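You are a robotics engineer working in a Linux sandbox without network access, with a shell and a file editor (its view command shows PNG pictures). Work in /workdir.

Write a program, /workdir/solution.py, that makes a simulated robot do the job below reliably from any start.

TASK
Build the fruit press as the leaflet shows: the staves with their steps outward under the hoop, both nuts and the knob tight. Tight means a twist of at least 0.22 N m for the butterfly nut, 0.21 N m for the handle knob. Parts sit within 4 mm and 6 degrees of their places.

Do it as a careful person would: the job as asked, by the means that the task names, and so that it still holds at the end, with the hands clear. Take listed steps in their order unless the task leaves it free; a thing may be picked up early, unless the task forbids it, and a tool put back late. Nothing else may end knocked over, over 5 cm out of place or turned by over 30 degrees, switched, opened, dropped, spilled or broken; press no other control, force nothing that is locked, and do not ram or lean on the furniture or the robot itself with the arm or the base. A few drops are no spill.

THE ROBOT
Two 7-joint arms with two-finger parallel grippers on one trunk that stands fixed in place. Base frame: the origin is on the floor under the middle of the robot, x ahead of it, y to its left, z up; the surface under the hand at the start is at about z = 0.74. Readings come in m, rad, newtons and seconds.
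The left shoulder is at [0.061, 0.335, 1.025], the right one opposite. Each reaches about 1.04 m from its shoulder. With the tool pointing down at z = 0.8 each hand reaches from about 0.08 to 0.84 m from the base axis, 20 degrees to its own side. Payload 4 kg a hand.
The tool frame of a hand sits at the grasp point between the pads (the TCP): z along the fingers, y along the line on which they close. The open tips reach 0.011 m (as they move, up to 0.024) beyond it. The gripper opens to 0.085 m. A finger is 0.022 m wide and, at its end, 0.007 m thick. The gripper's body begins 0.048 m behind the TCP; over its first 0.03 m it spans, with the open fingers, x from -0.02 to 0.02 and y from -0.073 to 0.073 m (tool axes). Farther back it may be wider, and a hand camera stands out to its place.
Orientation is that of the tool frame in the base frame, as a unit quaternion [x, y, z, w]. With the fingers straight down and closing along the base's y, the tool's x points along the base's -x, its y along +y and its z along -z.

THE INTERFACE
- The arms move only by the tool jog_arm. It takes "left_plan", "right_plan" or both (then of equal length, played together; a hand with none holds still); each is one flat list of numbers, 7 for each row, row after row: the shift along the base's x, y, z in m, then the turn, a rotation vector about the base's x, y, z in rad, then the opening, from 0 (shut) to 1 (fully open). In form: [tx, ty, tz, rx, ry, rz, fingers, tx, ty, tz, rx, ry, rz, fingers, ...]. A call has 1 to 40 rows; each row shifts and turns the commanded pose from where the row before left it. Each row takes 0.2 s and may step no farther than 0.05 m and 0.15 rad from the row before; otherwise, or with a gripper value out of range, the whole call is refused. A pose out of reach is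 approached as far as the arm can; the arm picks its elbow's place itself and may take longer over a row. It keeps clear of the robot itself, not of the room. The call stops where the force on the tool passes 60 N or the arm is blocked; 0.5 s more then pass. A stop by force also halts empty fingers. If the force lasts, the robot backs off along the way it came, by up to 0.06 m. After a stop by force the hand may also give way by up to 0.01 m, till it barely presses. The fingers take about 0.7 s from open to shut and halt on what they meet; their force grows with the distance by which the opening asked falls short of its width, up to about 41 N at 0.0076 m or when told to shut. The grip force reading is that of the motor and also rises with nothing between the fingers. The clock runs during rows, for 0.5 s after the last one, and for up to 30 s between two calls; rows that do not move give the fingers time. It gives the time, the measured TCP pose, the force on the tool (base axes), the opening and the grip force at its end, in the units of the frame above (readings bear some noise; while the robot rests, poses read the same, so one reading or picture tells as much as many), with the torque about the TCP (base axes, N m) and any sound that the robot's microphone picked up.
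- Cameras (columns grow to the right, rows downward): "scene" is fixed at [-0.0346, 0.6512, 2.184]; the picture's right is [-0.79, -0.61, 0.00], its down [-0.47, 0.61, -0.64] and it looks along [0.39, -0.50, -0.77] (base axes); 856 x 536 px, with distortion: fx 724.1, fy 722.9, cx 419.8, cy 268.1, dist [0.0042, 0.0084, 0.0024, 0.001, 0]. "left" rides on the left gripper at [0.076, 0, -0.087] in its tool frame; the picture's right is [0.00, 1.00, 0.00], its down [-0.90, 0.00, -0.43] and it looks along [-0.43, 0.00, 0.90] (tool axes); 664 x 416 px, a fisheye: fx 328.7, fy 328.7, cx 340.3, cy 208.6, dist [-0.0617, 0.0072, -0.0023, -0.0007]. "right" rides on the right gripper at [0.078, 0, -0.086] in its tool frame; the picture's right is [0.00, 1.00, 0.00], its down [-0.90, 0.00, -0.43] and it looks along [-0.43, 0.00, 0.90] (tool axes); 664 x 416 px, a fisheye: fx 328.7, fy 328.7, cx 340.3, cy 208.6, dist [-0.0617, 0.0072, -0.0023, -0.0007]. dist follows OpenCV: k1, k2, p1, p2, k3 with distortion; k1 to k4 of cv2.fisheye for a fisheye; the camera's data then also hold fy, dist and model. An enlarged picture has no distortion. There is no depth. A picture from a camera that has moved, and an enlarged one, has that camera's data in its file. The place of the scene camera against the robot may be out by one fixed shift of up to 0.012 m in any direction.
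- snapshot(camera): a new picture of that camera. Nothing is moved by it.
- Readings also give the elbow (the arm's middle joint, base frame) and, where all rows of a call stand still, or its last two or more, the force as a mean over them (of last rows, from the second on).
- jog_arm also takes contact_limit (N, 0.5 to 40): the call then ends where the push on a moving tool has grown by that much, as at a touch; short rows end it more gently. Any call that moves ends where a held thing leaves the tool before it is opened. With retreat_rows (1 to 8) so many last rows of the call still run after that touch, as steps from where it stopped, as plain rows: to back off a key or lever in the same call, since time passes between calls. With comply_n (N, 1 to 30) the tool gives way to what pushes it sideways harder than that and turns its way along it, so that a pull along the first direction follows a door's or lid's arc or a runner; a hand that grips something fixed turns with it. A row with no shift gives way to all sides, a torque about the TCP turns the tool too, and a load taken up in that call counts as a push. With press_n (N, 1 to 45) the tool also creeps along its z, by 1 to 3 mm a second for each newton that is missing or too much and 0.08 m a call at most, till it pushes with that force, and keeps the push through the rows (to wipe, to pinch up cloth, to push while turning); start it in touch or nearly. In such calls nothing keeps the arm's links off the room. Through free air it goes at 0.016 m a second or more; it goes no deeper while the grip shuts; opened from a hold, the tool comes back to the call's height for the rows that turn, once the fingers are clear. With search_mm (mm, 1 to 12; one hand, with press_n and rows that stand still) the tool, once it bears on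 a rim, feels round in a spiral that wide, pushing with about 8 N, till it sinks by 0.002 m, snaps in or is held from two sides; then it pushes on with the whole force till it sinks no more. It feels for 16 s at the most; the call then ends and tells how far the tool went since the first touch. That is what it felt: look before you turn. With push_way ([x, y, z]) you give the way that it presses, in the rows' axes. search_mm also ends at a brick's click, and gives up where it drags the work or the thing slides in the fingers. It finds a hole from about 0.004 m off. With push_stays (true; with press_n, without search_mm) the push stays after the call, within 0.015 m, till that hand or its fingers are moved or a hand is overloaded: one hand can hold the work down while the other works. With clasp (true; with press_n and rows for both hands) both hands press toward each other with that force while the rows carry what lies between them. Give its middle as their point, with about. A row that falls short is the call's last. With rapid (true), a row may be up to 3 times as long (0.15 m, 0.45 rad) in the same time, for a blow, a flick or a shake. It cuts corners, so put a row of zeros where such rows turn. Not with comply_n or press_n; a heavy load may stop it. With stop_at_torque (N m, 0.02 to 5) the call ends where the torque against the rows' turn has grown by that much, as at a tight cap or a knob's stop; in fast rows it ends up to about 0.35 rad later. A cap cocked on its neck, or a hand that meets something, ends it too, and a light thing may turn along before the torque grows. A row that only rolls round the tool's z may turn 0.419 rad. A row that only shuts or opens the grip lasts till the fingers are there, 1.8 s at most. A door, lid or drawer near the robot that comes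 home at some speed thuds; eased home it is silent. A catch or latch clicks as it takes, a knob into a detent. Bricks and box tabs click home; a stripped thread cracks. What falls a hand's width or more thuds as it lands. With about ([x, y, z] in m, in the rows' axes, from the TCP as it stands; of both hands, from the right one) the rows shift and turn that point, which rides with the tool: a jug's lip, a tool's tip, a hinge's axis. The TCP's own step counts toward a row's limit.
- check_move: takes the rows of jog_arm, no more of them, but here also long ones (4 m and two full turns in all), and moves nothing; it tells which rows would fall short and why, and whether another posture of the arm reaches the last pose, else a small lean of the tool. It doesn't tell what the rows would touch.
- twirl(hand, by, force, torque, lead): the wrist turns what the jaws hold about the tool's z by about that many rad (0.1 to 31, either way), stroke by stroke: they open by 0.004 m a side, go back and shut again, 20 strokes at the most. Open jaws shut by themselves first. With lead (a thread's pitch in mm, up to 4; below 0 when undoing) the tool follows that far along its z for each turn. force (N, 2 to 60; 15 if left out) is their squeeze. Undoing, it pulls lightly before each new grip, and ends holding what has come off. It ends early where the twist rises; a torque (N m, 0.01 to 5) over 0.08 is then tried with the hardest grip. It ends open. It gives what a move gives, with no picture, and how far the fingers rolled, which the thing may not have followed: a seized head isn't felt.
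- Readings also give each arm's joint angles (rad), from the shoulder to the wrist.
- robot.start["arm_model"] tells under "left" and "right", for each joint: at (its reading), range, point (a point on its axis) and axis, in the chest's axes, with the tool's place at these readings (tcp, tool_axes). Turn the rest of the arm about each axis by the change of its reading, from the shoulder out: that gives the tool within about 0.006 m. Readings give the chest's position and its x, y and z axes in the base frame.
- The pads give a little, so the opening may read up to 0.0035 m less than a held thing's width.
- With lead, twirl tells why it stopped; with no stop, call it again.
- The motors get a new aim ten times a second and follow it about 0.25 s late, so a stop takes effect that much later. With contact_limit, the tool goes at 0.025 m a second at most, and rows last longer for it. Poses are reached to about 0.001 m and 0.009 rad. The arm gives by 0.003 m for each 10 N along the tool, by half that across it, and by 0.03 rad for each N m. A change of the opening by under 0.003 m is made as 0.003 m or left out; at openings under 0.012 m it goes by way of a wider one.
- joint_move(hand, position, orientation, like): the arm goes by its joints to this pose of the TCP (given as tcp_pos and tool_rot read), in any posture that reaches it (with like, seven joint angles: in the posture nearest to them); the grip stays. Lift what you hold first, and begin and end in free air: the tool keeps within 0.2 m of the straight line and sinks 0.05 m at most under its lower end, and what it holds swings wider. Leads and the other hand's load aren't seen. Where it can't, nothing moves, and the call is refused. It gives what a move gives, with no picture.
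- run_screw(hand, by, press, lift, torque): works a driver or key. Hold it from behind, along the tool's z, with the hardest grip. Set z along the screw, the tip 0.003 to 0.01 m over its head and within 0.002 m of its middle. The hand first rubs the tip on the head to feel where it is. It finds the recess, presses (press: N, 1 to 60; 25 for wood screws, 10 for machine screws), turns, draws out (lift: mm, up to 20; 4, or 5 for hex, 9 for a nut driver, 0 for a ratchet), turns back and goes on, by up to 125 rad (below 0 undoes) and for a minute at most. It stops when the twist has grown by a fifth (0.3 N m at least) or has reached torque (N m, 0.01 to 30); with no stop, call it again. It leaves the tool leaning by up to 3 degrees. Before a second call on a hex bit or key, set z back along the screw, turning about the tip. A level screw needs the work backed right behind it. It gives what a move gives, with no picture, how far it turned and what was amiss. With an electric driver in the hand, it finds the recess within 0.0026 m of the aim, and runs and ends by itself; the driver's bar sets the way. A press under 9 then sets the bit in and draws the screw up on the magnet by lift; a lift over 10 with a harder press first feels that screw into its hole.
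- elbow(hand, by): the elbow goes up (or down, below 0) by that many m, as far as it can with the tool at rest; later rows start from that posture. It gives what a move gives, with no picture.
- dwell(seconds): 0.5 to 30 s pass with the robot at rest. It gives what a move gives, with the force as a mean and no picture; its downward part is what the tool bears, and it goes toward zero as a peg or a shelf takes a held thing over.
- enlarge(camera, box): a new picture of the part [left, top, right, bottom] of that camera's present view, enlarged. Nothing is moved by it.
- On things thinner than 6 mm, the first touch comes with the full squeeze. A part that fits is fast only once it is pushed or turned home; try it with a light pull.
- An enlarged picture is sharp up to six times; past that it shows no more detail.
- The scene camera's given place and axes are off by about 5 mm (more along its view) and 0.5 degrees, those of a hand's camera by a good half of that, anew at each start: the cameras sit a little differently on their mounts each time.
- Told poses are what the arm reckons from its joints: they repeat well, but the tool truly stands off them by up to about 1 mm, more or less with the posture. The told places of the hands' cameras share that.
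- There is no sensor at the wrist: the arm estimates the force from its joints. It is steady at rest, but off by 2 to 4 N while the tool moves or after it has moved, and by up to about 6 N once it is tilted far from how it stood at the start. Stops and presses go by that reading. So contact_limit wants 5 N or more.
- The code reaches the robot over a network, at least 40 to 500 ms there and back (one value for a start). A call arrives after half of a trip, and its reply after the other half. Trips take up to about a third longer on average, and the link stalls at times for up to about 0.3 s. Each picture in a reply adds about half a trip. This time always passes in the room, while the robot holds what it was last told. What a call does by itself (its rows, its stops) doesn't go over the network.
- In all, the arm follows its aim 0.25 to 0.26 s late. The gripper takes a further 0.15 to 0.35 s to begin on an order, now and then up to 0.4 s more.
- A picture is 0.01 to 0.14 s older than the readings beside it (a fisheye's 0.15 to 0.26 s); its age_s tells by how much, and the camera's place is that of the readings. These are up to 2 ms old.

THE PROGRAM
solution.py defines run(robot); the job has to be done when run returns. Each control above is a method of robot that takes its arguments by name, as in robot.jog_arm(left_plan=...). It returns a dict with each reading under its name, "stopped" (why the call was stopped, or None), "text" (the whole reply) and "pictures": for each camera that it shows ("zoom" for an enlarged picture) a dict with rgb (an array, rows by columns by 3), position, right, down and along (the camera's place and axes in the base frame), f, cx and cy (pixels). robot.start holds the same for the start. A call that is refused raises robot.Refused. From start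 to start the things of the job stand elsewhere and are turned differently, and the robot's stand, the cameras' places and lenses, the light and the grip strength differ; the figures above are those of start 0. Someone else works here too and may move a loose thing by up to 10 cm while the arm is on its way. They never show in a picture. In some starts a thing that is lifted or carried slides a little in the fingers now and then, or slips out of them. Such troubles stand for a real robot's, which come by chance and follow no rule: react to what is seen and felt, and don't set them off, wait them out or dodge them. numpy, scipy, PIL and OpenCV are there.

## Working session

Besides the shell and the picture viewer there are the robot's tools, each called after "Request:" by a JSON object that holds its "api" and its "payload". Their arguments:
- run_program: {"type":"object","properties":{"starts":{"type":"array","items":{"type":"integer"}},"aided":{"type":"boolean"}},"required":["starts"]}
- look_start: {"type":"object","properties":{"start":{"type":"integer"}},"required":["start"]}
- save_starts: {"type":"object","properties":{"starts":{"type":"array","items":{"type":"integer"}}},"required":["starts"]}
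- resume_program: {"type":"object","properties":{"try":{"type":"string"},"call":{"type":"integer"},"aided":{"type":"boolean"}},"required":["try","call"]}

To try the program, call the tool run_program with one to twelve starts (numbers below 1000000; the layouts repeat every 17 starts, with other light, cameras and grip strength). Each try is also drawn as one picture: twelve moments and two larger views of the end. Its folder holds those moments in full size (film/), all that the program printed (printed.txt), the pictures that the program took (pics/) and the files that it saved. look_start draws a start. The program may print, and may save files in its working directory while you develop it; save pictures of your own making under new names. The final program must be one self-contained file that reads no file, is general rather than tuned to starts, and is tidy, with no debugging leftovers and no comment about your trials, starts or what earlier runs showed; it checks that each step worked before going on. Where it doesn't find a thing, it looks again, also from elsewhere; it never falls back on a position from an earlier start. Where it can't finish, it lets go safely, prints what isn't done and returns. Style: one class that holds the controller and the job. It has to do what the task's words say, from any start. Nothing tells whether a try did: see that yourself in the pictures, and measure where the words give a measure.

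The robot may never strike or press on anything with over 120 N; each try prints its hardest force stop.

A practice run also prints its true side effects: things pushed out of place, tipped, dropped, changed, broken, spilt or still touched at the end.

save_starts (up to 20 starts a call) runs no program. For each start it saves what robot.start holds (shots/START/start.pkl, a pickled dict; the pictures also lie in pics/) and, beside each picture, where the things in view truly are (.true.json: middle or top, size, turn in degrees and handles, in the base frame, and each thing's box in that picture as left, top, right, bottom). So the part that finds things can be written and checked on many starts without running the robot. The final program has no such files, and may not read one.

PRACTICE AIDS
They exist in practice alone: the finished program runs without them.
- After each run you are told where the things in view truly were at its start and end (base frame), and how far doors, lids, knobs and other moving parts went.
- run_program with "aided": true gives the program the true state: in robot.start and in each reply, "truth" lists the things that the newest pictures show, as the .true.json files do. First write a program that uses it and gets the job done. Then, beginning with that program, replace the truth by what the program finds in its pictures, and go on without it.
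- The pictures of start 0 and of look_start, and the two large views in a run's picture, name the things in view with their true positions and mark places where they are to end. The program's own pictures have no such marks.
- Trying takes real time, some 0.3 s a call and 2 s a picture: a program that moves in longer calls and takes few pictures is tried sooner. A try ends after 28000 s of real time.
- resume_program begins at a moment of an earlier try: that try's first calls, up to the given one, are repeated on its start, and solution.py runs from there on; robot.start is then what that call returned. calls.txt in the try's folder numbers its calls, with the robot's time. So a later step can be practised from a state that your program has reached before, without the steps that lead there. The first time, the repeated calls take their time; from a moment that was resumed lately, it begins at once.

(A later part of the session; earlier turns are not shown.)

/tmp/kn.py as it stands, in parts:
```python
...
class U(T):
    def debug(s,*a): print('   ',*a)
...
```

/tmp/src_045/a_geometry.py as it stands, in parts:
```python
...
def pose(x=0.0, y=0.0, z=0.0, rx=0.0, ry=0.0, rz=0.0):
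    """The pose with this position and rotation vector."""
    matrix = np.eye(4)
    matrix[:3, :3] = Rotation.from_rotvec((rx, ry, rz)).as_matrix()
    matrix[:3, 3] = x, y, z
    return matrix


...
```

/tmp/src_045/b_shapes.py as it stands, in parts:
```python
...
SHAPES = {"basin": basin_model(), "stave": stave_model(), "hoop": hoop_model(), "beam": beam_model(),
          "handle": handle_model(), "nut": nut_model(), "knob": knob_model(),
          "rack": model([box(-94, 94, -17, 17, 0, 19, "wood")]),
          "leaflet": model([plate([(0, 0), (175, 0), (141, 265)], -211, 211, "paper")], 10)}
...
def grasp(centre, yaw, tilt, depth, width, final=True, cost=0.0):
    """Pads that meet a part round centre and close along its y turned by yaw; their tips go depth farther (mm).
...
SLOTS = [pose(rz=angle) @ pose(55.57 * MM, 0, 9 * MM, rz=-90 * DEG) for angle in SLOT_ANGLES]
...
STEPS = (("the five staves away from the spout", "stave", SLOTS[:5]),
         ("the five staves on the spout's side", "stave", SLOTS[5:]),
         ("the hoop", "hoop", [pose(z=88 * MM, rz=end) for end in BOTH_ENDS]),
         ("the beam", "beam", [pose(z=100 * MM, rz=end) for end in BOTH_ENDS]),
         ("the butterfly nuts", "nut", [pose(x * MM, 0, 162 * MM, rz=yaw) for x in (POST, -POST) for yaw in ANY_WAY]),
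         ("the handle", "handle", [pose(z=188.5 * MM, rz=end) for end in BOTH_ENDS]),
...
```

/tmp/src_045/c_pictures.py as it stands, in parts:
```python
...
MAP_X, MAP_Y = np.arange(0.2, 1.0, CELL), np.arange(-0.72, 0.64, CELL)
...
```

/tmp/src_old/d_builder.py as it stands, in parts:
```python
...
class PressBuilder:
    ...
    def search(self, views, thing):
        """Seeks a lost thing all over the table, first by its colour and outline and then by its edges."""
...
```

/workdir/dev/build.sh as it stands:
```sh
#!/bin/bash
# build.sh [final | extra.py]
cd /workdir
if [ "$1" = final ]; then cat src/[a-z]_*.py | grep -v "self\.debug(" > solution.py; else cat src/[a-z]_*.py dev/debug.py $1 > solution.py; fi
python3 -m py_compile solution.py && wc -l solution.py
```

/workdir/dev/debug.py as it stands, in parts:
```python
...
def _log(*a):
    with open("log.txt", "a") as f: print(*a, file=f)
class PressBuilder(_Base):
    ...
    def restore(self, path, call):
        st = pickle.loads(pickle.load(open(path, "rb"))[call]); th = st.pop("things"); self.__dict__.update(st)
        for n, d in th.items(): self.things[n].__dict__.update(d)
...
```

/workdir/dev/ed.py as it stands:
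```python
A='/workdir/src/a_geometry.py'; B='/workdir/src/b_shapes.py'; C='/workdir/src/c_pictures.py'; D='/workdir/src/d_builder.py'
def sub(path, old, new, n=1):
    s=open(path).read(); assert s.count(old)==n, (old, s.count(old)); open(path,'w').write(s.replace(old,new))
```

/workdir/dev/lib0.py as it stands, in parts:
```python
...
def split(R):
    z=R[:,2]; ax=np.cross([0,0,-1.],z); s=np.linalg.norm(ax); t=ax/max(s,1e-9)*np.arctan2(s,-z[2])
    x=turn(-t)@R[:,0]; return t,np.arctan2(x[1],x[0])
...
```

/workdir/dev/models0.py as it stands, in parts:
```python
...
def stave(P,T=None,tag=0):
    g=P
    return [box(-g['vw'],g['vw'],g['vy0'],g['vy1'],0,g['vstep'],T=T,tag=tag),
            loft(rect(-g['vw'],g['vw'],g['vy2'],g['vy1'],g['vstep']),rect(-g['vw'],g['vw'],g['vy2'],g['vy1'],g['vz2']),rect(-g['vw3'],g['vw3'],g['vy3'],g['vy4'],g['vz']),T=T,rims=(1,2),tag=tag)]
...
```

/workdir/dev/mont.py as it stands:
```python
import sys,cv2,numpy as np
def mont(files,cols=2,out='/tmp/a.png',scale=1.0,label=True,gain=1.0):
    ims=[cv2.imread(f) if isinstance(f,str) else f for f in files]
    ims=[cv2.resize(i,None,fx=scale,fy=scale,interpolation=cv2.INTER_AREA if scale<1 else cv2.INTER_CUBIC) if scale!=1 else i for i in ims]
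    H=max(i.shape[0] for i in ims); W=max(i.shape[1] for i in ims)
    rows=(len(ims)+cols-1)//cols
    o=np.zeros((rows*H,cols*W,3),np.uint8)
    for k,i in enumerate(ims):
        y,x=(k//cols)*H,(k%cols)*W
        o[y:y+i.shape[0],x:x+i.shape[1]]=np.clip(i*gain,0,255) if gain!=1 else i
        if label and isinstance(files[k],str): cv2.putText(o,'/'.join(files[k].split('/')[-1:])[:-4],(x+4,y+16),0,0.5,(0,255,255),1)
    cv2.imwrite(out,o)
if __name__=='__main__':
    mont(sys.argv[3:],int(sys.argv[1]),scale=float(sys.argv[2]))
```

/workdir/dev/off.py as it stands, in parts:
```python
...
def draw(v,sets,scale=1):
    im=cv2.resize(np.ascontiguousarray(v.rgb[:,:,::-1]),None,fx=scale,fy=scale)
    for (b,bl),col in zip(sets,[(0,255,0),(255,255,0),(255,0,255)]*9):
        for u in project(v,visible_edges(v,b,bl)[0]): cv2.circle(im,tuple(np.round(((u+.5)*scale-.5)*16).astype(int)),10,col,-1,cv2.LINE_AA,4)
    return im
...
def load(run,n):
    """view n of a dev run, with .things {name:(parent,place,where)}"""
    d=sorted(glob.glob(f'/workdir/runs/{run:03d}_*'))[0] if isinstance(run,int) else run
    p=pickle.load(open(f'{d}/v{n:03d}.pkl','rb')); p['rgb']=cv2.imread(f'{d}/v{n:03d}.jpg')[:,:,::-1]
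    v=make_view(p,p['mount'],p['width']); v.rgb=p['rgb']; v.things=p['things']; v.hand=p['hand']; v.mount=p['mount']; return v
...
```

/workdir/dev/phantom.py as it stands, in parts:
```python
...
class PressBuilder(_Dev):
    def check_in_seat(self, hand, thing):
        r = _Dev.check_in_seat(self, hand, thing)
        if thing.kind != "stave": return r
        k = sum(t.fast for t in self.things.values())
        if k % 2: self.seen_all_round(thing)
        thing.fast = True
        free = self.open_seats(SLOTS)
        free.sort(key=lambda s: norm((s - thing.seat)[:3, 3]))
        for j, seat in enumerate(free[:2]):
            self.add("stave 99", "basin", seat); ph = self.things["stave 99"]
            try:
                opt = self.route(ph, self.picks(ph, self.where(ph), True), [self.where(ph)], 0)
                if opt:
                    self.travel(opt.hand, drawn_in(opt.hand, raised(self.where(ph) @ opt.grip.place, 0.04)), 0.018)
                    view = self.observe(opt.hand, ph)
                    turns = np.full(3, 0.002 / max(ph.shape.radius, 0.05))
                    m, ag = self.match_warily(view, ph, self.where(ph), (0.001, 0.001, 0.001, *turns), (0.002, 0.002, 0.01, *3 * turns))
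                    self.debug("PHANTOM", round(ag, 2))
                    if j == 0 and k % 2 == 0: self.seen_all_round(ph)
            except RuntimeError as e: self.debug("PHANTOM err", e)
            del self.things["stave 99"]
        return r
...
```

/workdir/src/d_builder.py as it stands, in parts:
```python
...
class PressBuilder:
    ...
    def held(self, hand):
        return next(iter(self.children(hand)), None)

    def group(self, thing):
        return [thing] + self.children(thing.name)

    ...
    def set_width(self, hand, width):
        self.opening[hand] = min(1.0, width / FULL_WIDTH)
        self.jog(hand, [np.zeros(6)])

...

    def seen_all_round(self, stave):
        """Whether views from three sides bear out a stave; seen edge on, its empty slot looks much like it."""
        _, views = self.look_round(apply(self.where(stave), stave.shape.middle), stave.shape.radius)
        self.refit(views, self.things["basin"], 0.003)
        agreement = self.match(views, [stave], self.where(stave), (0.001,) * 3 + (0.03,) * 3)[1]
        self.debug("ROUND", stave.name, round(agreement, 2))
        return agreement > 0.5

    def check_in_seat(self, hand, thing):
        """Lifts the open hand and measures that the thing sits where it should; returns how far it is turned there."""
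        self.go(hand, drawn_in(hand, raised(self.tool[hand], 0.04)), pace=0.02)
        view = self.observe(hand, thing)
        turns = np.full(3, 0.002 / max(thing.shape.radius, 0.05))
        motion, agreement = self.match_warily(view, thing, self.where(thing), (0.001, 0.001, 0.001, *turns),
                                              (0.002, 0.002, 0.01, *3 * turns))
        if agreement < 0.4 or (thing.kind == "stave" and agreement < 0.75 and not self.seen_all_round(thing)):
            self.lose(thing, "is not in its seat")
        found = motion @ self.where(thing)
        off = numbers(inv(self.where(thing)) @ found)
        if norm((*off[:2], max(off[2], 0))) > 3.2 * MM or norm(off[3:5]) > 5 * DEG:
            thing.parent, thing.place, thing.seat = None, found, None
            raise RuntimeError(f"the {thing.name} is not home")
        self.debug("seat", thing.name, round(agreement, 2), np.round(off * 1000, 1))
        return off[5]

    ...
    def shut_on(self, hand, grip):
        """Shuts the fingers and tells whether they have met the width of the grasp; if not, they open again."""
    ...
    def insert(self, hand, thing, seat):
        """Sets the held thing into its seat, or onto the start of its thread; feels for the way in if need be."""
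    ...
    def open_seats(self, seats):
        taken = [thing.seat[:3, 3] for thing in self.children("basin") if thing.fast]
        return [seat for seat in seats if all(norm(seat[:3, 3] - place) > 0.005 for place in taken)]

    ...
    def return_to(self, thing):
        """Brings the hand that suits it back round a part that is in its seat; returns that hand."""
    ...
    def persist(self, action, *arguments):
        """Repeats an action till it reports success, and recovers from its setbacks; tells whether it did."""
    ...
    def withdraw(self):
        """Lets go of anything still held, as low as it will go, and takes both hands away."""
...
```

```bash
cd /workdir; for s in 128 130 129; do echo "== $s"; grep -E "PHANTOM|ROUND|seat stave|SETBACK|gap stave" runs/046_start$s/log.txt | awk '{ if ($1=="seat") printf "seat %s; ", $4; else if ($1=="gap") printf "\ngap %s ", $4; else printf "%s; ", $0}' | tr -s ' '; echo; done
```

```text
== 128

gap -1.6 seat 0.78; PHANTOM 0.63; ROUND stave 99 0.24; PHANTOM 0.56; 
gap 0.6 seat 0.84; ROUND stave 8 0.61; PHANTOM 0.52; PHANTOM 0.5; 
gap 0.8 seat 0.9; PHANTOM 0.38; ROUND stave 99 0.2; PHANTOM 0.62; 
gap 1.7 seat 0.83; ROUND stave 7 0.52; PHANTOM 0.42; PHANTOM 0.72; 
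gap 2.6 seat 0.9; PHANTOM 0.6; ROUND stave 99 0.22; PHANTOM 0.52; 
gap 4.5 seat 0.88; ROUND stave 5 0.55; PHANTOM 0.65; PHANTOM 0.42; 
gap -0.4 seat 0.86; PHANTOM 0.35; ROUND stave 99 0.15; PHANTOM 0.38; 
gap 0.8 seat 0.91; ROUND stave 1 0.68; PHANTOM 0.59; PHANTOM 0.4; 
gap 1.1 seat 0.95; PHANTOM 0.32; ROUND stave 99 0.33; 
gap -0.2 seat 0.9; ROUND stave 10 0.66; 
== 130

gap 0.0 seat 0.82; PHANTOM 0.47; ROUND stave 99 0.28; PHANTOM 0.4; 
gap 0.4 seat 0.88; ROUND stave 4 0.58; PHANTOM 0.45; PHANTOM 0.66; 
gap 0.6 seat 0.77; PHANTOM 0.48; ROUND stave 99 0.18; PHANTOM 0.52; 
gap 0.6 seat 0.85; ROUND stave 1 0.62; PHANTOM 0.47; PHANTOM 0.38; 
gap 1.1 seat 0.89; PHANTOM 0.34; ROUND stave 99 0.31; PHANTOM 0.55; 
gap 0.6 seat 0.8; ROUND stave 8 0.6; PHANTOM 0.4; PHANTOM 0.36; 
gap 0.6 seat 0.8; PHANTOM 0.4; ROUND stave 99 0.18; PHANTOM 0.56; 
gap 0.8 seat 0.85; ROUND stave 10 0.4; PHANTOM 0.53; PHANTOM 0.39; 
gap 4.8 seat 0.85; PHANTOM 0.51; ROUND stave 99 0.2; 
gap 0.2 seat 0.79; ROUND stave 6 0.69; 
== 129

gap 1.7 seat 0.82; PHANTOM 0.66; ROUND stave 99 0.34; PHANTOM 0.55; 
gap 1.5 seat 0.81; ROUND stave 6 0.62; PHANTOM 0.57; PHANTOM 0.43; 
gap 0.9 seat 0.95; PHANTOM 0.59; ROUND stave 99 0.31; PHANTOM 0.58; 
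gap 2.2 seat 0.94; ROUND stave 8 0.62; PHANTOM 0.63; PHANTOM 0.5; 
gap 1.6 seat 0.92; PHANTOM 0.55; ROUND stave 99 0.2; PHANTOM 0.46; 
gap -0.6 seat 0.83; ROUND stave 4 0.73; PHANTOM 0.69; PHANTOM 0.64; 
gap 1.1 seat 0.85; PHANTOM 0.52; ROUND stave 99 0.25; PHANTOM 0.63; SETBACK the stave 2 had slid in the fingers; 
gap 0.9 seat 0.86; ROUND stave 1 0.68; PHANTOM 0.48; PHANTOM 0.48; 
gap 1.2 seat 0.93; PHANTOM 0.41; ROUND stave 99 0.36; 
gap 0.6 seat 0.92; ROUND stave 2 0.67; 
```

```bash
cd /workdir; cat > /tmp/e2.py <<'EOF'
import sys,re; sys.path.insert(0,'/workdir/dev')
from ed import *
s=open(D).read()
a=s.index('    def seen_all_round'); b=s.index('    def check_in_seat')
open(D,'w').write(s[:a]+'''    def felt_in_seat(self, stave):
        """Whether the fingers shut on a stave where it should stand; edge on, an empty slot looks much like one."""
        hand = self.return_to(stave)
        felt = self.shut_on(hand, stave.grasp)
        self.debug("FELT", stave.name, felt)
        self.set_width(hand, stave.grasp.width + 0.012)
        return felt

'''+s[b:])
sub(D,'''agreement < 0.75 and not self.seen_all_round(thing)''','''agreement < 0.8 and not self.felt_in_seat(thing)''')
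EOF
python3 /tmp/e2.py; grep -n -B12 -A22 "had slid" runs/046_start129/log.txt | grep -v "^.*TEXT" | cut -c1-170 | head -60; grep -n "FIT stave 2" -A30 runs/046_start129/log.txt | grep -E "fit stave|gap|jog" | cut -c1-150 | head -24
```

```text
419-#316 t696 jog_a l n2  [0.5288, -0.0043, 0.8765] F [-0.2, -0.5, -0.4] w 0.0064 q 0.5 0.8 -0.3 1.2 0.2 1.1 0.7 el 1.32 
420-#317 t697 jog_a l n2  [0.5299, -0.0041, 0.8762] F [-0.8, 0.3, -0.9] w 0.0064 q 0.5 0.8 -0.3 1.2 0.2 1.1 0.7 el 1.32 
421-#318 t700 jog_a l n11 {'contact_limit': 14} [0.5304, -0.0041, 0.8656] F [-0.1, 0.1, 1.1] w 0.0064 q 0.5 0.8 -0.3 1.2 0.2 1.1 0.7 el 1.31 STOP in row 8 (left hand): li
422-#319 t701 jog_a l n2 {'contact_limit': 16} [0.5299, -0.0044, 0.8848] F [0.9, -0.2, -0.4] w 0.0064 q 0.5 0.8 -0.3 1.2 0.2 1.2 0.7 el 1.32 
423-#320 t707 jog_a l n23  [0.4673, 0.1617, 0.8754] F [-0.4, 0.1, -0.6] w 0.0064 q 0.3 0.5 -0.1 1.8 0.1 0.9 0.1 el 1.39 
424-    v113 fit stave 2+0 ag 0.55 n 178 d [-0.   0.1  0.  -1.2 -1.8  0. ]
425-    v113 fit stave 2+0 ag 0.60 n 178 d [-0.3  0.1  0.7 -1.3 36.5  0.2]
426-#322 t709 jog_a l n2 {'contact_limit': 12} [0.4676, 0.1616, 0.8582] F [0.1, -0.3, 0.7] w 0.0064 q 0.3 0.5 -0.1 1.8 0.1 0.8 0.1 el 1.38 
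427-#323 t711 jog_a l n9 {'contact_limit': 6} [0.4676, 0.1613, 0.8566] F [0.4, -0.7, 1.0] w 0.0064 q 0.3 0.5 -0.1 1.8 0.1 0.8 0.1 el 1.38 STOP in row 4 (left hand): limit
428-#324 t712 jog_a l n1  [0.4676, 0.1613, 0.8566] F [0.6, -0.5, 0.6] w 0.018 q 0.3 0.5 -0.1 1.8 0.1 0.8 0.1 el 1.38 
429-#325 t714 jog_a l n5  [0.4677, 0.1615, 0.8971] F [-0.6, 0.5, -0.7] w 0.018 q 0.3 0.5 -0.1 1.7 0.1 0.9 0.1 el 1.4 
430-    v114 fit stave 2+0 ag 0.85 n 185 d [ 0.2 -1.  -0.1 -0.6 -0.1  4.6]
431:    SETBACK the stave 2 had slid in the fingers
432-#327 t715 jog_a l n1  [0.4676, 0.1615, 0.8967] F [-0.6, 0.3, -0.6] w 0.018 q 0.3 0.5 -0.1 1.7 0.1 0.9 0.1 el 1.4 
433-#328 t716 jog_a r n1  [0.4205, -0.4794, 1.0803] F [-0.5, -0.4, -1.0] w 0.0184 q -0.3 0.2 0.1 1.5 -0.0 1.4 -1.1 el 1.44 
434-#329 t722 jog_a l n23  [0.4198, 0.4796, 1.0797] F [0.5, -0.2, -1.2] w 0.018 q -0.1 0.2 0.4 1.5 -0.1 1.4 -1.1 el 1.44 
435-#330 t723 jog_a l n2  [0.4201, 0.4801, 1.0803] F [0.3, 0.1, -0.8] w 0.018 q -0.1 0.2 0.4 1.5 -0.1 1.4 -1.1 el 1.44 
436-#331 t727 jog_a l n15  [0.6097, 0.0997, 1.0296] F [-0.1, 0.4, -2.0] w 0.0853 q 0.5 0.7 0.2 0.8 -0.2 1.6 -1.9 el 1.34 
437-#333 t731 jog_a l n11  [0.4201, 0.2494, 1.0602] F [1.0, -0.7, -0.2] w 0.0853 q 0.5 0.1 0.3 1.7 -0.0 1.3 -1.7 el 1.44 
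438-#335 t735 jog_a l n11  [0.6009, 0.4196, 1.0498] F [0.2, -1.0, -1.3] w 0.0853 q 0.0 0.6 0.4 1.0 -0.2 1.5 -1.3 el 1.37 
439-#337 t737 jog_a r n3  [0.4197, -0.4798, 1.0802] F [-0.9, 0.4, -0.4] w 0.0184 q -0.3 0.2 0.1 1.5 -0.0 1.4 -1.1 el 1.44 
440-#338 t738 jog_a r n2  [0.4202, -0.4805, 1.0801] F [-0.7, 1.3, -0.9] w 0.0184 q -0.3 0.2 0.1 1.5 -0.0 1.4 -1.1 el 1.44 
441-#339 t740 jog_a l n9  [0.4192, 0.4799, 1.0807] F [-0.5, 0.7, -0.6] w 0.0853 q -0.1 0.2 0.4 1.6 -0.1 1.4 -1.1 el 1.44 
442-#340 t742 jog_a l n2  [0.4203, 0.4801, 1.0793] F [-0.9, 0.1, 0.7] w 0.0853 q -0.1 0.2 0.4 1.5 -0.1 1.4 -1.1 el 1.44 
443-#341 t746 jog_a r n14  [0.6101, -0.1398, 1.0292] F [-1.2, 1.2, -1.5] w 0.0853 q 0.3 0.7 0.0 0.9 -0.0 1.5 -1.9 el 1.35 
444-#343 t749 jog_a r n11  [0.42, -0.3002, 1.0598] F [1.3, 1.3, -1.0] w 0.0853 q 0.1 0.1 0.1 1.7 -0.0 1.3 -1.6 el 1.44 
445-#345 t753 jog_a r n11  [0.601, -0.4804, 1.0508] F [-1.2, 0.4, -1.3] w 0.0853 q -0.2 0.6 0.1 1.0 -0.1 1.6 -1.2 el 1.36 
446-SURVEY edge 0.376 {'leaflet': [0.846, 0.086, -0.198], 'basin': [0.582, 0.002, -0.835], 'beam': [0.81, -0.334, 0.425], 'rack 1': [0.712, 0.275, 1.14], 'rack 2': [0.574
447-    FIT stave 1 left 0.53
448-#347 t758 jog_a r n9  [0.4197, -0.4796, 1.0796] F [-0.1, -0.3, -1.5] w 0.0853 q -0.3 0.2 0.2 1.5 -0.0 1.4 -1.1 el 1.44 
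449-#348 t759 jog_a r n2  [0.4201, -0.4797, 1.0804] F [-0.7, -0.3, -2.0] w 0.0853 q -0.3 0.2 0.2 1.5 -0.0 1.4 -1.1 el 1.44 
450-#349 t760 jog_a l n2  [0.4203, 0.48, 1.0794] F [-0.7, 0.3, 0.5] w 0.0853 q -0.1 0.2 0.4 1.5 -0.1 1.4 -1.1 el 1.44 
451-#350 t768 jog_a l n32  [0.6847, 0.2093, 0.9554] F [0.5, 0.6, -0.7] w 0.0244 q 0.1 0.9 -0.4 0.8 0.3 1.5 1.7 el 1.29 
452-    v121 fit rack 1+1 ag 0.98 n 229 d [ 0.4 -1.   0.   0.2 -0.  -2.9]
453-    v121 fit stave 1+0 ag 0.94 n 104 d [-0.  -0.   0.   0.1 -0.3  0.5]
400-#304 t675 jog_a l n5  [0.5308, -0.0037, 0.9578] F [0.4, -0.5, -1.6] w 0.018 q 0.5 0.7 -0.3 1.1 0.2 1.3 0.7 el 1.34 
401-#305 t678 jog_a l n12  [0.7008, 0.2416, 0.957] F [0.6, 0.1, -0.1] w 0.024 q 0.0 0.9 -0.4 0.7 0.3 1.5 1.7 el 1.28 
403-    v109 fit stave 2+0 ag 0.95 n 100 d [-0.  -0.   0.   0.1 -0.1  0.6]
404-    v109 fit stave 2+0 ag 0.53 n 100 d [-0.   0.1  0.  -1.1 -0.2 -0.1]
405-#307 t681 jog_a l n6  [0.7002, 0.2404, 0.8856] F [0.3, -0.5, 0.1] w 0.024 q 0.0 1.0 -0.4 0.8 0.3 1.4 1.7 el 1.26 
407-#309 t684 jog_a l n3 {'contact_limit': 12} [0.7005, 0.2403, 0.8509] F [-0.3, -0.4, -0.2] w 0.024 q 0.0 1.0 -0.4 0.9 0.3 1.3 1.7 el 1.25 
408-#310 t685 jog_a l n1  [0.7006, 0.2403, 0.8511] F [-0.4, -0.4, -0.2] w 0.0064 q 0.0 1.0 -0.4 0.9 0.3 1.3 1.7 el 1.25 
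409-#311 t687 jog_a l n2  [0.7007, 0.24, 0.8692] F [0.9, 0.2, -0.2] w 0.0064 q 0.0 1.0 -0.4 0.9 0.3 1.3 1.7 el 1.26 
410-#312 t691 jog_a l n17  [0.5292, -0.0033, 1.0383] F [1.0, -0.3, -0.6] w 0.0064 q 0.5 0.7 -0.3 0.9 0.2 1.6 0.7 el 1.35 
412-    v111 fit stave 2+0 ag 0.46 n 178 d [-0.  -0.   0.   1.5 -0.7 -0.7]
413-    v111 fit stave 2+0 ag 0.42 n 178 d [-0.3 -0.   0.2  1.3 -0.8 -0.7]
414-#314 t694 jog_a l n10  [0.5296, -0.0035, 0.8848] F [0.2, -0.9, -0.3] w 0.0064 q 0.5 0.8 -0.3 1.2 0.2 1.2 0.7 el 1.32 
416-    v112 fit stave 2+0 ag 0.55 n 147 d [-0.  -0.  -0.   1.6 -0.4 -1.1]
417-    v112 fit stave 2+0 ag 0.56 n 147 d [-0.2 -0.   0.2  1.3 -2.  -1. ]
419-#316 t696 jog_a l n2  [0.5288, -0.0043, 0.8765] F [-0.2, -0.5, -0.4] w 0.0064 q 0.5 0.8 -0.3 1.2 0.2 1.1 0.7 el 1.32 
420-#317 t697 jog_a l n2  [0.5299, -0.0041, 0.8762] F [-0.8, 0.3, -0.9] w 0.0064 q 0.5 0.8 -0.3 1.2 0.2 1.1 0.7 el 1.32 
421-#318 t700 jog_a l n11 {'contact_limit': 14} [0.5304, -0.0041, 0.8656] F [-0.1, 0.1, 1.1] w 0.0064 q 0.5 0.8 -0.3 1.2 0.2 1.1 0.7 el 1.31 STOP in r
422-#319 t701 jog_a l n2 {'contact_limit': 16} [0.5299, -0.0044, 0.8848] F [0.9, -0.2, -0.4] w 0.0064 q 0.5 0.8 -0.3 1.2 0.2 1.2 0.7 el 1.32 
423-#320 t707 jog_a l n23  [0.4673, 0.1617, 0.8754] F [-0.4, 0.1, -0.6] w 0.0064 q 0.3 0.5 -0.1 1.8 0.1 0.9 0.1 el 1.39 
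424-    v113 fit stave 2+0 ag 0.55 n 178 d [-0.   0.1  0.  -1.2 -1.8  0. ]
425-    v113 fit stave 2+0 ag 0.60 n 178 d [-0.3  0.1  0.7 -1.3 36.5  0.2]
426-#322 t709 jog_a l n2 {'contact_limit': 12} [0.4676, 0.1616, 0.8582] F [0.1, -0.3, 0.7] w 0.0064 q 0.3 0.5 -0.1 1.8 0.1 0.8 0.1 el 1.38 
427-#323 t711 jog_a l n9 {'contact_limit': 6} [0.4676, 0.1613, 0.8566] F [0.4, -0.7, 1.0] w 0.0064 q 0.3 0.5 -0.1 1.8 0.1 0.8 0.1 el 1.38 STOP in row 
428-#324 t712 jog_a l n1  [0.4676, 0.1613, 0.8566] F [0.6, -0.5, 0.6] w 0.018 q 0.3 0.5 -0.1 1.8 0.1 0.8 0.1 el 1.38 
```

```bash
cd /workdir; sed -n 299,345p runs/045_start130/log.txt | grep -E "SEARCH|ANYHOW|SURVEY|took" | cut -c1-250; ls runs/045_start130/v07*.jpg runs/045_start130/v08*.jpg runs/045_start130/v09*.jpg | tr '\n' ' '
```

```text
SEARCH stave 9 views 70 75
    ANYHOW stave 9 [0.574 0.176 0.798] [0.18] [ 0.571  0.174  0.746 -0.063 -0.088  1.577]
    ANYHOW stave 9 [ 0.49  -0.013  0.765] [0.5  0.4  0.39 0.39 0.39] [ 0.486 -0.064  0.784 -1.708  0.124 -0.127]
    ANYHOW stave 9 [0.509 0.018 0.791] [0.4  0.39 0.36 0.34 0.34] [ 0.484 -0.062  0.778  0.154  2.33   1.976]
  took 96
SURVEY edge 0.326 {'leaflet': [0.805, -0.125, 0.149], 'basin': [0.481, -0.074, 1.624], 'beam': [0.547, -0.457, 0.99], 'rack 1': [0.674, 0.203, 1.313], 'rack 2': [0.583, 0.142, 1.578], 'hoop': [0.432, 0.21, 1.702], 'handle': [0.425, -0.247, 1.531], 'n
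runs/045_start130/v070.jpg runs/045_start130/v071.jpg runs/045_start130/v072.jpg runs/045_start130/v073.jpg runs/045_start130/v074.jpg runs/045_start130/v075.jpg runs/045_start130/v076.jpg runs/045_start130/v077.jpg runs/045_start130/v078.jpg runs/045_start130/v079.jpg runs/045_start130/v080.jpg runs/045_start130/v081.jpg runs/045_start130/v082.jpg runs/045_start130/v083.jpg runs/045_start130/v084.jpg runs/045_start130/v085.jpg runs/045_start130/v086.jpg runs/045_start130/v087.jpg runs/045_start130/v088.jpg runs/045_start130/v089.jpg runs/045_start130/v090.jpg runs/045_start130/v091.jpg runs/045_start130/v092.jpg runs/045_start130/v093.jpg runs/045_start130/v094.jpg runs/045_start130/v095.jpg runs/045_start130/v096.jpg runs/045_start130/v097.jpg runs/045_start130/v098.jpg runs/045_start130/v099.jpg 
```

```bash
cd /workdir/dev; cat > /tmp/v.py <<'EOF'
import sys; sys.path.insert(0,'/workdir/dev')
from off import *
d='/workdir/runs/045_start130'
ims=[]
for n in range(82,88):
    v=load(d,n); ims.append(draw(v,[([(SHAPES['stave'],pose(0.486,-0.064,0.784,-1.708,0.124,-0.127))],[])]))
mont(ims[::2]+ims[1::2],3)
EOF
python3 /tmp/v.py
```

```text
(no output)
```

View /tmp/a.png

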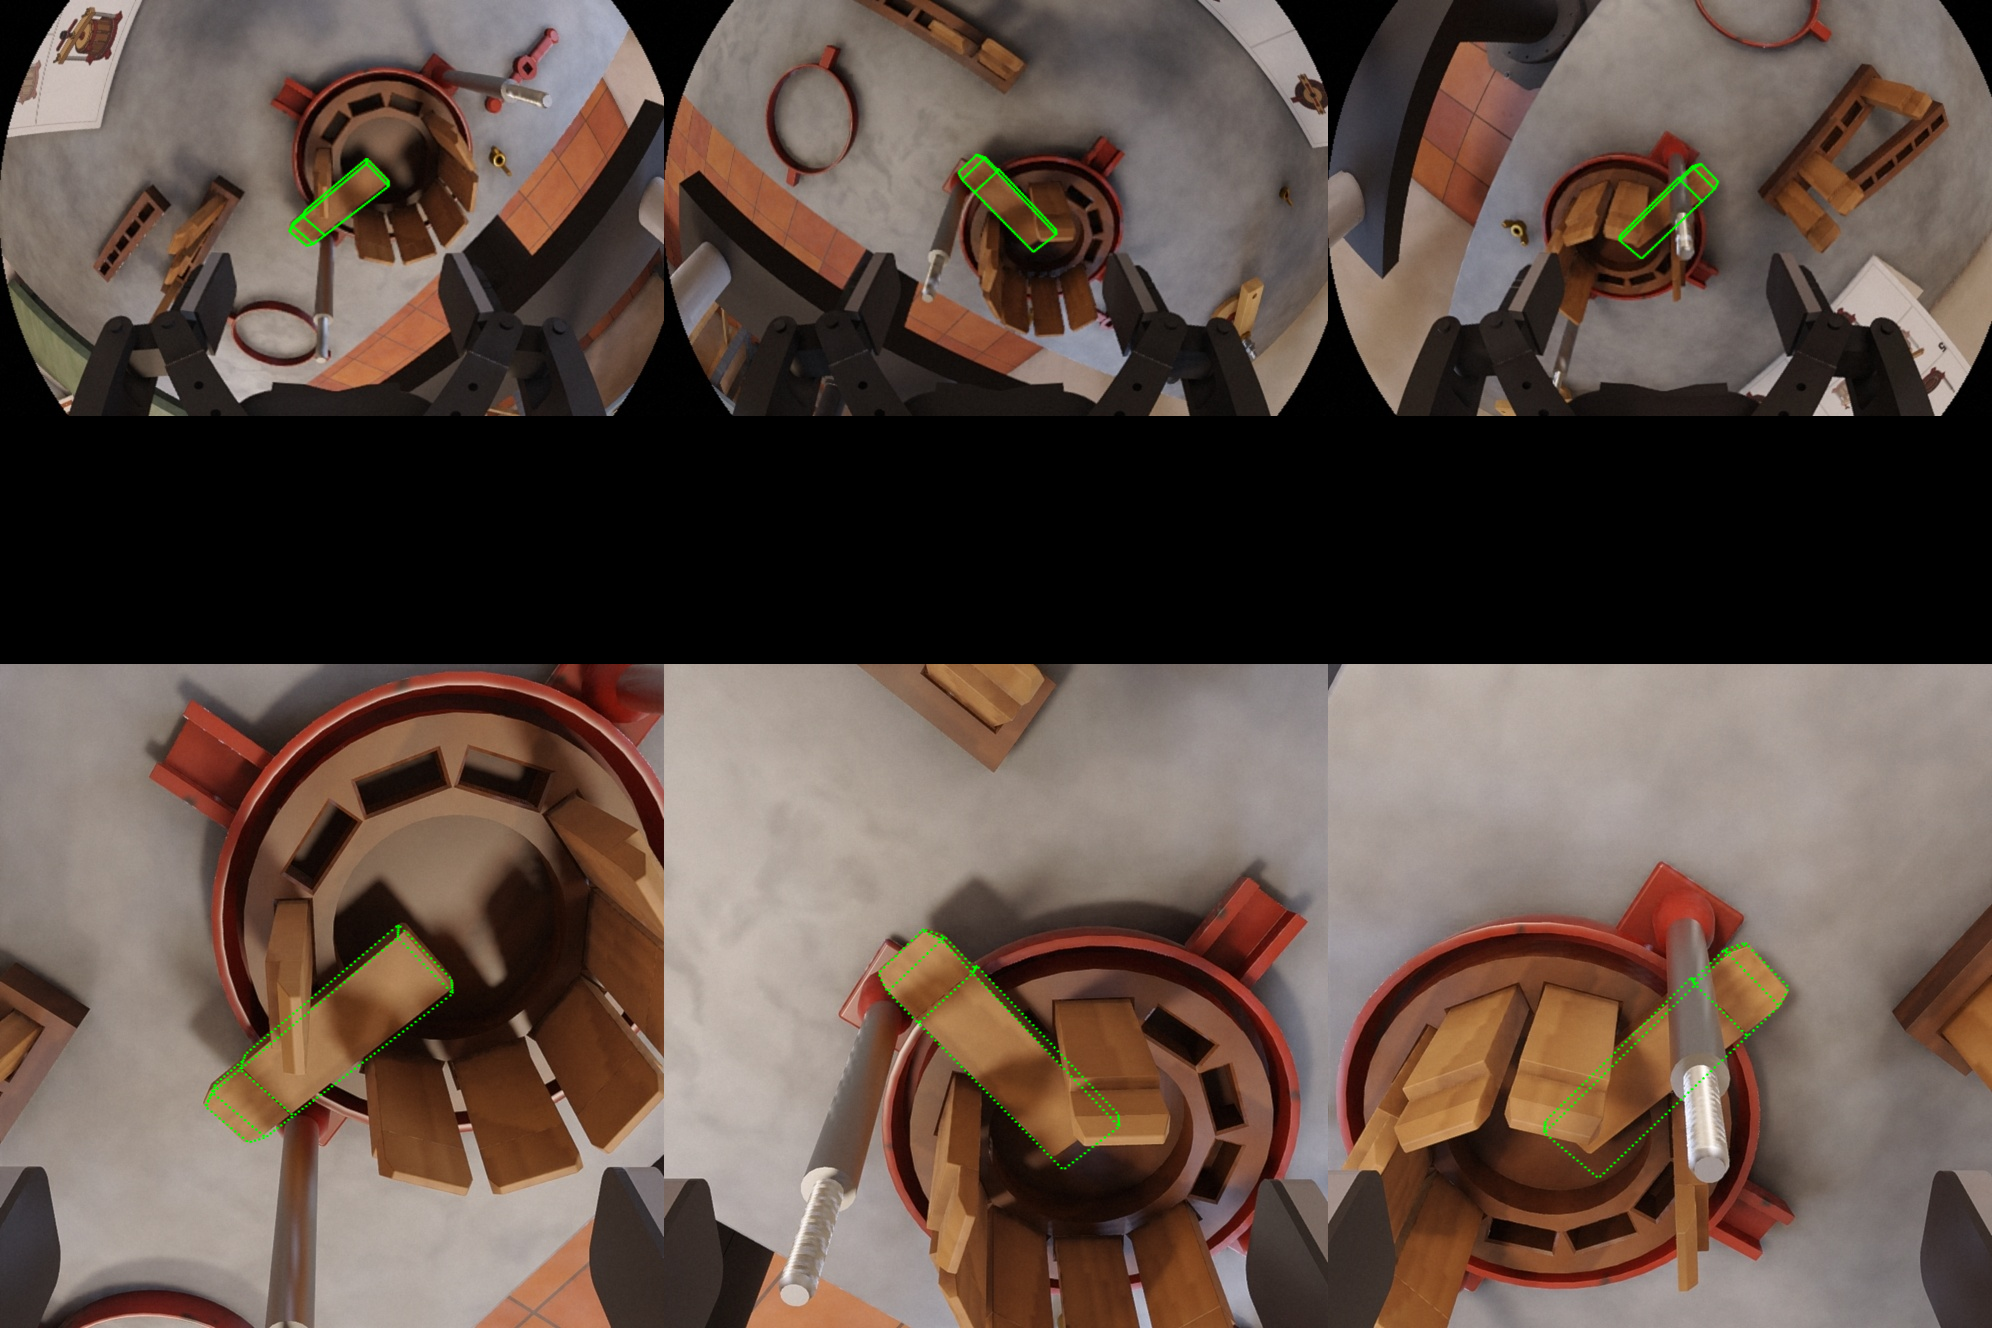

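```bash
cd /workdir; cat > /tmp/stat4.py <<'EOF'
import re,glob,numpy as np
for f in sorted(glob.glob('runs/0[2-4]*/log.txt')):
    if '031_' in f: continue
    L=open(f).read().split('\n')
    for i,l in enumerate(L):
        m=re.search(r'SETBACK the (\w+)( \d+)? (left the fingers|sits askew)',l)
        if m:
            J=[x for x in L[max(0,i-12):i] if x.startswith('#')]
            P=[re.search(r'\[(.*?)\] F',x.split('}')[-1]).group(1) for x in J[-2:]]
            found=next((re.search(r'ANYHOW.*?\] \[.*?\] (.*)',x).group(1) for x in L[i:i+80] if 'ANYHOW '+m.group(1) in x),None)
            print(f[5:-8],m.group(1),m.group(3)[:4],'from',P[0],'to',P[1],'found',found and found[:24])
EOF
python3 /tmp/stat4.py
```

```text
022_start45 stave left from 0.5749, 0.0659, 0.851 to 0.576, 0.0661, 0.8708 found None
024_start0 stave left from 0.6444, 0.1259, 0.8686 to 0.6445, 0.1267, 1.0067 found [ 0.641  0.123  0.768 -1
024_start9 stave left from 0.5336, 0.1934, 0.8508 to 0.5329, 0.194, 0.8689 found [ 0.531  0.193  0.745 -0
024_start9 beam left from 0.7496, -0.3091, 0.8236 to 0.7442, -0.3092, 0.9632 found [ 0.779 -0.315  0.739 -0
030_start14 stave left from 0.427, -0.0104, 1.0382 to 0.427, -0.0104, 1.0381 found [ 0.404  0.023  0.746 -1
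030_start14 stave left from 0.5979, 0.2855, 0.8878 to 0.5979, 0.2855, 0.8878 found [ 0.594  0.284  0.745  0
030_start14 stave left from 0.5975, 0.2481, 0.9196 to 0.5974, 0.2481, 0.9195 found [ 0.595  0.247  0.746  0
030_start14 stave left from 0.5799, 0.1714, 1.0391 to 0.5799, 0.1714, 1.039 found [ 0.607  0.634  0.74   0
030_start16 stave left from 0.5867, 0.2939, 0.927 to 0.5867, 0.2939, 0.927 found [ 0.584  0.294  0.745 -0
030_start16 stave left from 0.6716, 0.253, 0.9261 to 0.6716, 0.253, 0.926 found [ 0.669  0.254  0.745 -0
030_start16 stave left from 0.5612, 0.2214, 1.0381 to 0.5612, 0.2214, 1.0381 found [ 0.504  0.206  0.763  1
030_start16 stave left from 0.6633, 0.1093, 0.926 to 0.6633, 0.1093, 0.926 found [ 0.661  0.11   0.745 -0
030_start5 stave left from 0.6498, 0.2853, 1.0383 to 0.6498, 0.2853, 1.0383 found [0.657 0.285 0.743 0.225
030_start5 stave left from 0.606, 0.1755, 1.0393 to 0.606, 0.1755, 1.0393 found [0.617 0.176 0.747 1.3  
030_start5 stave left from 0.6101, 0.1838, 1.0383 to 0.6101, 0.1838, 1.0383 found [ 0.584  0.164  0.746 -0
030_start5 stave left from 0.6066, 0.111, 1.0401 to 0.6065, 0.111, 1.0401 found [ 0.546  0.151  0.746 -1
036_start53 stave left from 0.73, 0.2061, 0.8687 to 0.7179, 0.2083, 0.9882 found [ 0.727  0.206  0.745 -0
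036_start53 stave left from 0.7279, 0.2413, 0.8687 to 0.7167, 0.2427, 1.0159 found [ 0.667  0.158  0.746  1
040_start56 handle left from 0.515, -0.2265, 0.7653 to 0.5154, -0.2263, 0.7835 found [ 0.513 -0.225  0.741 -0
040_start65 stave left from 0.5982, 0.2475, 0.8692 to 0.5982, 0.2477, 1.0224 found [ 0.543  0.21   0.746  1
040_start67 beam sits from 0.4451, -0.0147, 1.0044 to 0.4451, -0.0143, 1.0035 found [ 0.613 -0.437  0.739  0
040_start72 stave left from 0.564, 0.2669, 0.8512 to 0.5642, 0.2668, 0.8709 found [ 0.562  0.266  0.745 -0
043_start89 beam left from 0.4204, 0.4807, 1.0802 to 0.6082, -0.1418, 1.0699 found [ 0.737 -0.136  0.802 -1
043_start94 hoop left from 0.3977, 0.1778, 0.7828 to 0.3982, 0.1781, 0.9466 found [ 0.41   0.239  0.739 -0
045_start128 stave left from 0.6963, 0.2892, 0.8692 to 0.5137, 0.0401, 1.0376 found [0.566 0.08  0.746 1.505
045_start128 beam left from 0.7049, -0.3366, 0.8258 to 0.7049, -0.3373, 0.9245 found [ 0.69  -0.345  0.739  0
045_start129 stave sits from 0.7313, 0.3055, 0.8696 to 0.5431, -0.0335, 1.0381 found [0.454 0.466 0.746 1.231
045_start129 stave left from 0.4204, -0.48, 1.0793 to 0.4681, 0.1618, 0.875 found [0.454 0.466 0.746 1.231
045_start130 stave left from 0.6495, 0.1338, 0.8693 to 0.6493, 0.1334, 0.9841 found [ 0.657  0.133  0.746  0
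045_start131 stave sits from 0.6562, 0.2755, 0.8689 to 0.5796, 0.0347, 1.0356 found [ 0.643  0.14   0.746 -1
```

```bash
cd /workdir; cat > dev/x.py <<'EOF'
def MAIN(b):
    p = b.robot.start["left_tcp_pos"]
    run, call, w = ("045_start130", 203, 0.0065) if abs(p[0] - 0.4923) < 0.003 else ("045_start128", 74, 0.0062)
    b.restore(f"/workdir/runs/{run}/states.pkl", call)
    b.robot.start.setdefault("arm_model", pickle.load(open("/workdir/shots/0/start.pkl", "rb"))["arm_model"])
    b.reading.setdefault("chest position", [0, 0, 1.0247])
    b.berth = b.things["basin"].place[:2, 3]
    b.tabletop = (MAP_X > b.table_edge + 0.004)[:, None] & (np.abs(MAP_Y) < 0.55)
    t = b.held("left"); t.grasp.width = w
    seat = min(SLOTS, key=lambda s: norm((b.things["basin"].place @ s - t.haunts[-1])[:3, 3]))
    try:
        b.insert("left", t, seat); b.check_in_seat("left", t); t.fast = True
    except RuntimeError as e:
        _log("SETBACK", e); print(e); b.unsettled = True
    for _ in range(5):
        if t.fast: break
        seats = b.open_seats(STEPS[0][2]) or b.open_seats(STEPS[1][2])
        b.persist(b.advance, "stave", seats)
    b.withdraw()
EOF
dev/build.sh dev/x.py; grep -n -E "^(203|204|74|75)\b" runs/045_start130/calls.txt | cut -c1-120
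```

```text
1829 solution.py
74:74 172.9 s jog_arm
75:75 174.2 s jog_arm
203:203 437.1 s jog_arm
204:204 437.5 s enlarge
```

Request:
{"api": "resume_program", "payload": {"try": "045_start130", "call": 203}}

```text
start 130: the program ran to its end; ended at 897 s after 211 calls; force stops 0; side effects: none; picture: runs/047_start130/film.png
truly, at the start (base frame, m): press basin middle [0.627, -0.104, 0.829], turned 94.0 degrees; stave middle [0.567, 0.21, 0.796], turned 93.0 degrees; stave middle [0.569, 0.174, 0.796], turned 93.0 degrees; stave middle [0.57, 0.138, 0.796], turned 93.0 degrees; stave middle [0.572, 0.102, 0.796], turned 93.0 degrees; stave middle [0.574, 0.066, 0.796], turned 93.0 degrees; stave middle [0.689, 0.272, 0.796], turned 73.0 degrees; stave middle [0.678, 0.238, 0.796], turned 73.0 degrees; stave middle [0.668, 0.203, 0.796], turned 73.0 degrees; stave middle [0.658, 0.169, 0.796], turned 73.0 degrees; stave middle [0.648, 0.134, 0.796], turned 73.0 degrees; hoop middle [0.432, 0.207, 0.748], turned -82.0 degrees; press beam middle [0.547, -0.454, 0.796], turned 57.0 degrees; press handle middle [0.423, -0.244, 0.746], turned 88.0 degrees; butterfly nut middle [0.38, -0.148, 0.75], turned 168.0 degrees; butterfly nut middle [0.738, -0.333, 0.75], turned -96.0 degrees
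truly, at the end (base frame, m): press basin middle [0.494, -0.071, 0.829], turned 93.0 degrees; stave middle [0.493, -0.018, 0.8], turned -15.0 degrees; stave middle [0.526, -0.102, 0.8], turned -123.0 degrees; stave middle [0.522, -0.037, 0.8], turned -51.0 degrees; stave middle [0.499, -0.123, 0.8], turned -159.0 degrees; stave middle [0.534, -0.069, 0.8], turned -87.0 degrees; stave middle [0.436, -0.107, 0.8], turned 129.0 degrees; stave middle [0.465, -0.125, 0.8], turned 165.0 degrees; stave middle [0.423, -0.075, 0.8], turned 93.0 degrees; stave middle [0.432, -0.042, 0.8], turned 57.0 degrees; stave middle [0.459, -0.02, 0.8], turned 21.0 degrees; hoop middle [0.432, 0.207, 0.748], turned -82.0 degrees; press beam middle [0.547, -0.454, 0.796], turned 57.0 degrees; press handle middle [0.423, -0.244, 0.746], turned 88.0 degrees; butterfly nut middle [0.38, -0.148, 0.75], turned 168.0 degrees; butterfly nut middle [0.738, -0.333, 0.75], turned -96.0 degrees
the stave 9 is not where it was
Setback: the stave 6 is not in its rack.
Setback: the stave 9 left the fingers.
```

Request:
{"api": "resume_program", "payload": {"try": "045_start128", "call": 74}}

```text
start 128: the program ran to its end; ended at 525 s after 212 calls; force stops 0; side effects: none; picture: runs/048_start128/film.png
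truly, at the start (base frame, m): press basin middle [0.489, -0.012, 0.829], turned -98.0 degrees; stave middle [0.529, 0.337, 0.796], turned 91.0 degrees; stave middle [0.529, 0.301, 0.796], turned 91.0 degrees; stave middle [0.53, 0.265, 0.796], turned 91.0 degrees; stave middle [0.531, 0.229, 0.796], turned 91.0 degrees; stave middle [0.532, 0.193, 0.796], turned 91.0 degrees; stave middle [0.701, 0.324, 0.796], turned 78.0 degrees; stave middle [0.694, 0.289, 0.796], turned 78.0 degrees; stave middle [0.686, 0.254, 0.796], turned 78.0 degrees; stave middle [0.679, 0.219, 0.796], turned 78.0 degrees; stave middle [0.671, 0.184, 0.796], turned 78.0 degrees; hoop middle [0.413, 0.252, 0.748], turned 169.0 degrees; press beam middle [0.728, -0.322, 0.796], turned -149.0 degrees; press handle middle [0.665, -0.022, 0.746], turned -119.0 degrees; butterfly nut middle [0.481, -0.255, 0.75], turned -37.0 degrees; butterfly nut middle [0.447, -0.197, 0.75], turned -146.0 degrees
truly, at the end (base frame, m): press basin middle [0.489, -0.012, 0.829], turned -98.0 degrees; stave middle [0.4, -0.29, 0.791], turned 150.0 degrees; stave middle [0.53, 0.301, 0.796], turned 91.0 degrees; stave middle [0.553, 0.011, 0.8], turned -62.0 degrees; stave middle [0.531, 0.229, 0.796], turned 91.0 degrees; stave middle [0.529, 0.035, 0.8], turned -26.0 degrees; stave middle [0.513, -0.069, 0.8], turned -170.0 degrees; stave middle [0.559, -0.022, 0.8], turned -98.0 degrees; stave middle [0.48, -0.064, 0.8], turned 154.0 degrees; stave middle [0.339, 0.1, 0.791], turned 150.0 degrees; stave middle [0.544, -0.053, 0.8], turned -134.0 degrees; hoop middle [0.413, 0.252, 0.748], turned 169.0 degrees; press beam middle [0.728, -0.322, 0.796], turned -149.0 degrees; press handle middle [0.665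, -0.022, 0.746], turned -119.0 degrees; butterfly nut middle [0.481, -0.255, 0.75], turned -37.0 degrees; butterfly nut middle [0.447, -0.197, 0.75], turned -146.0 degrees
the stave 3 had slid in the fingers
Setback: the stave 2 had slid in the fingers.
Setback: the stave 10 had slid in the fingers.
```

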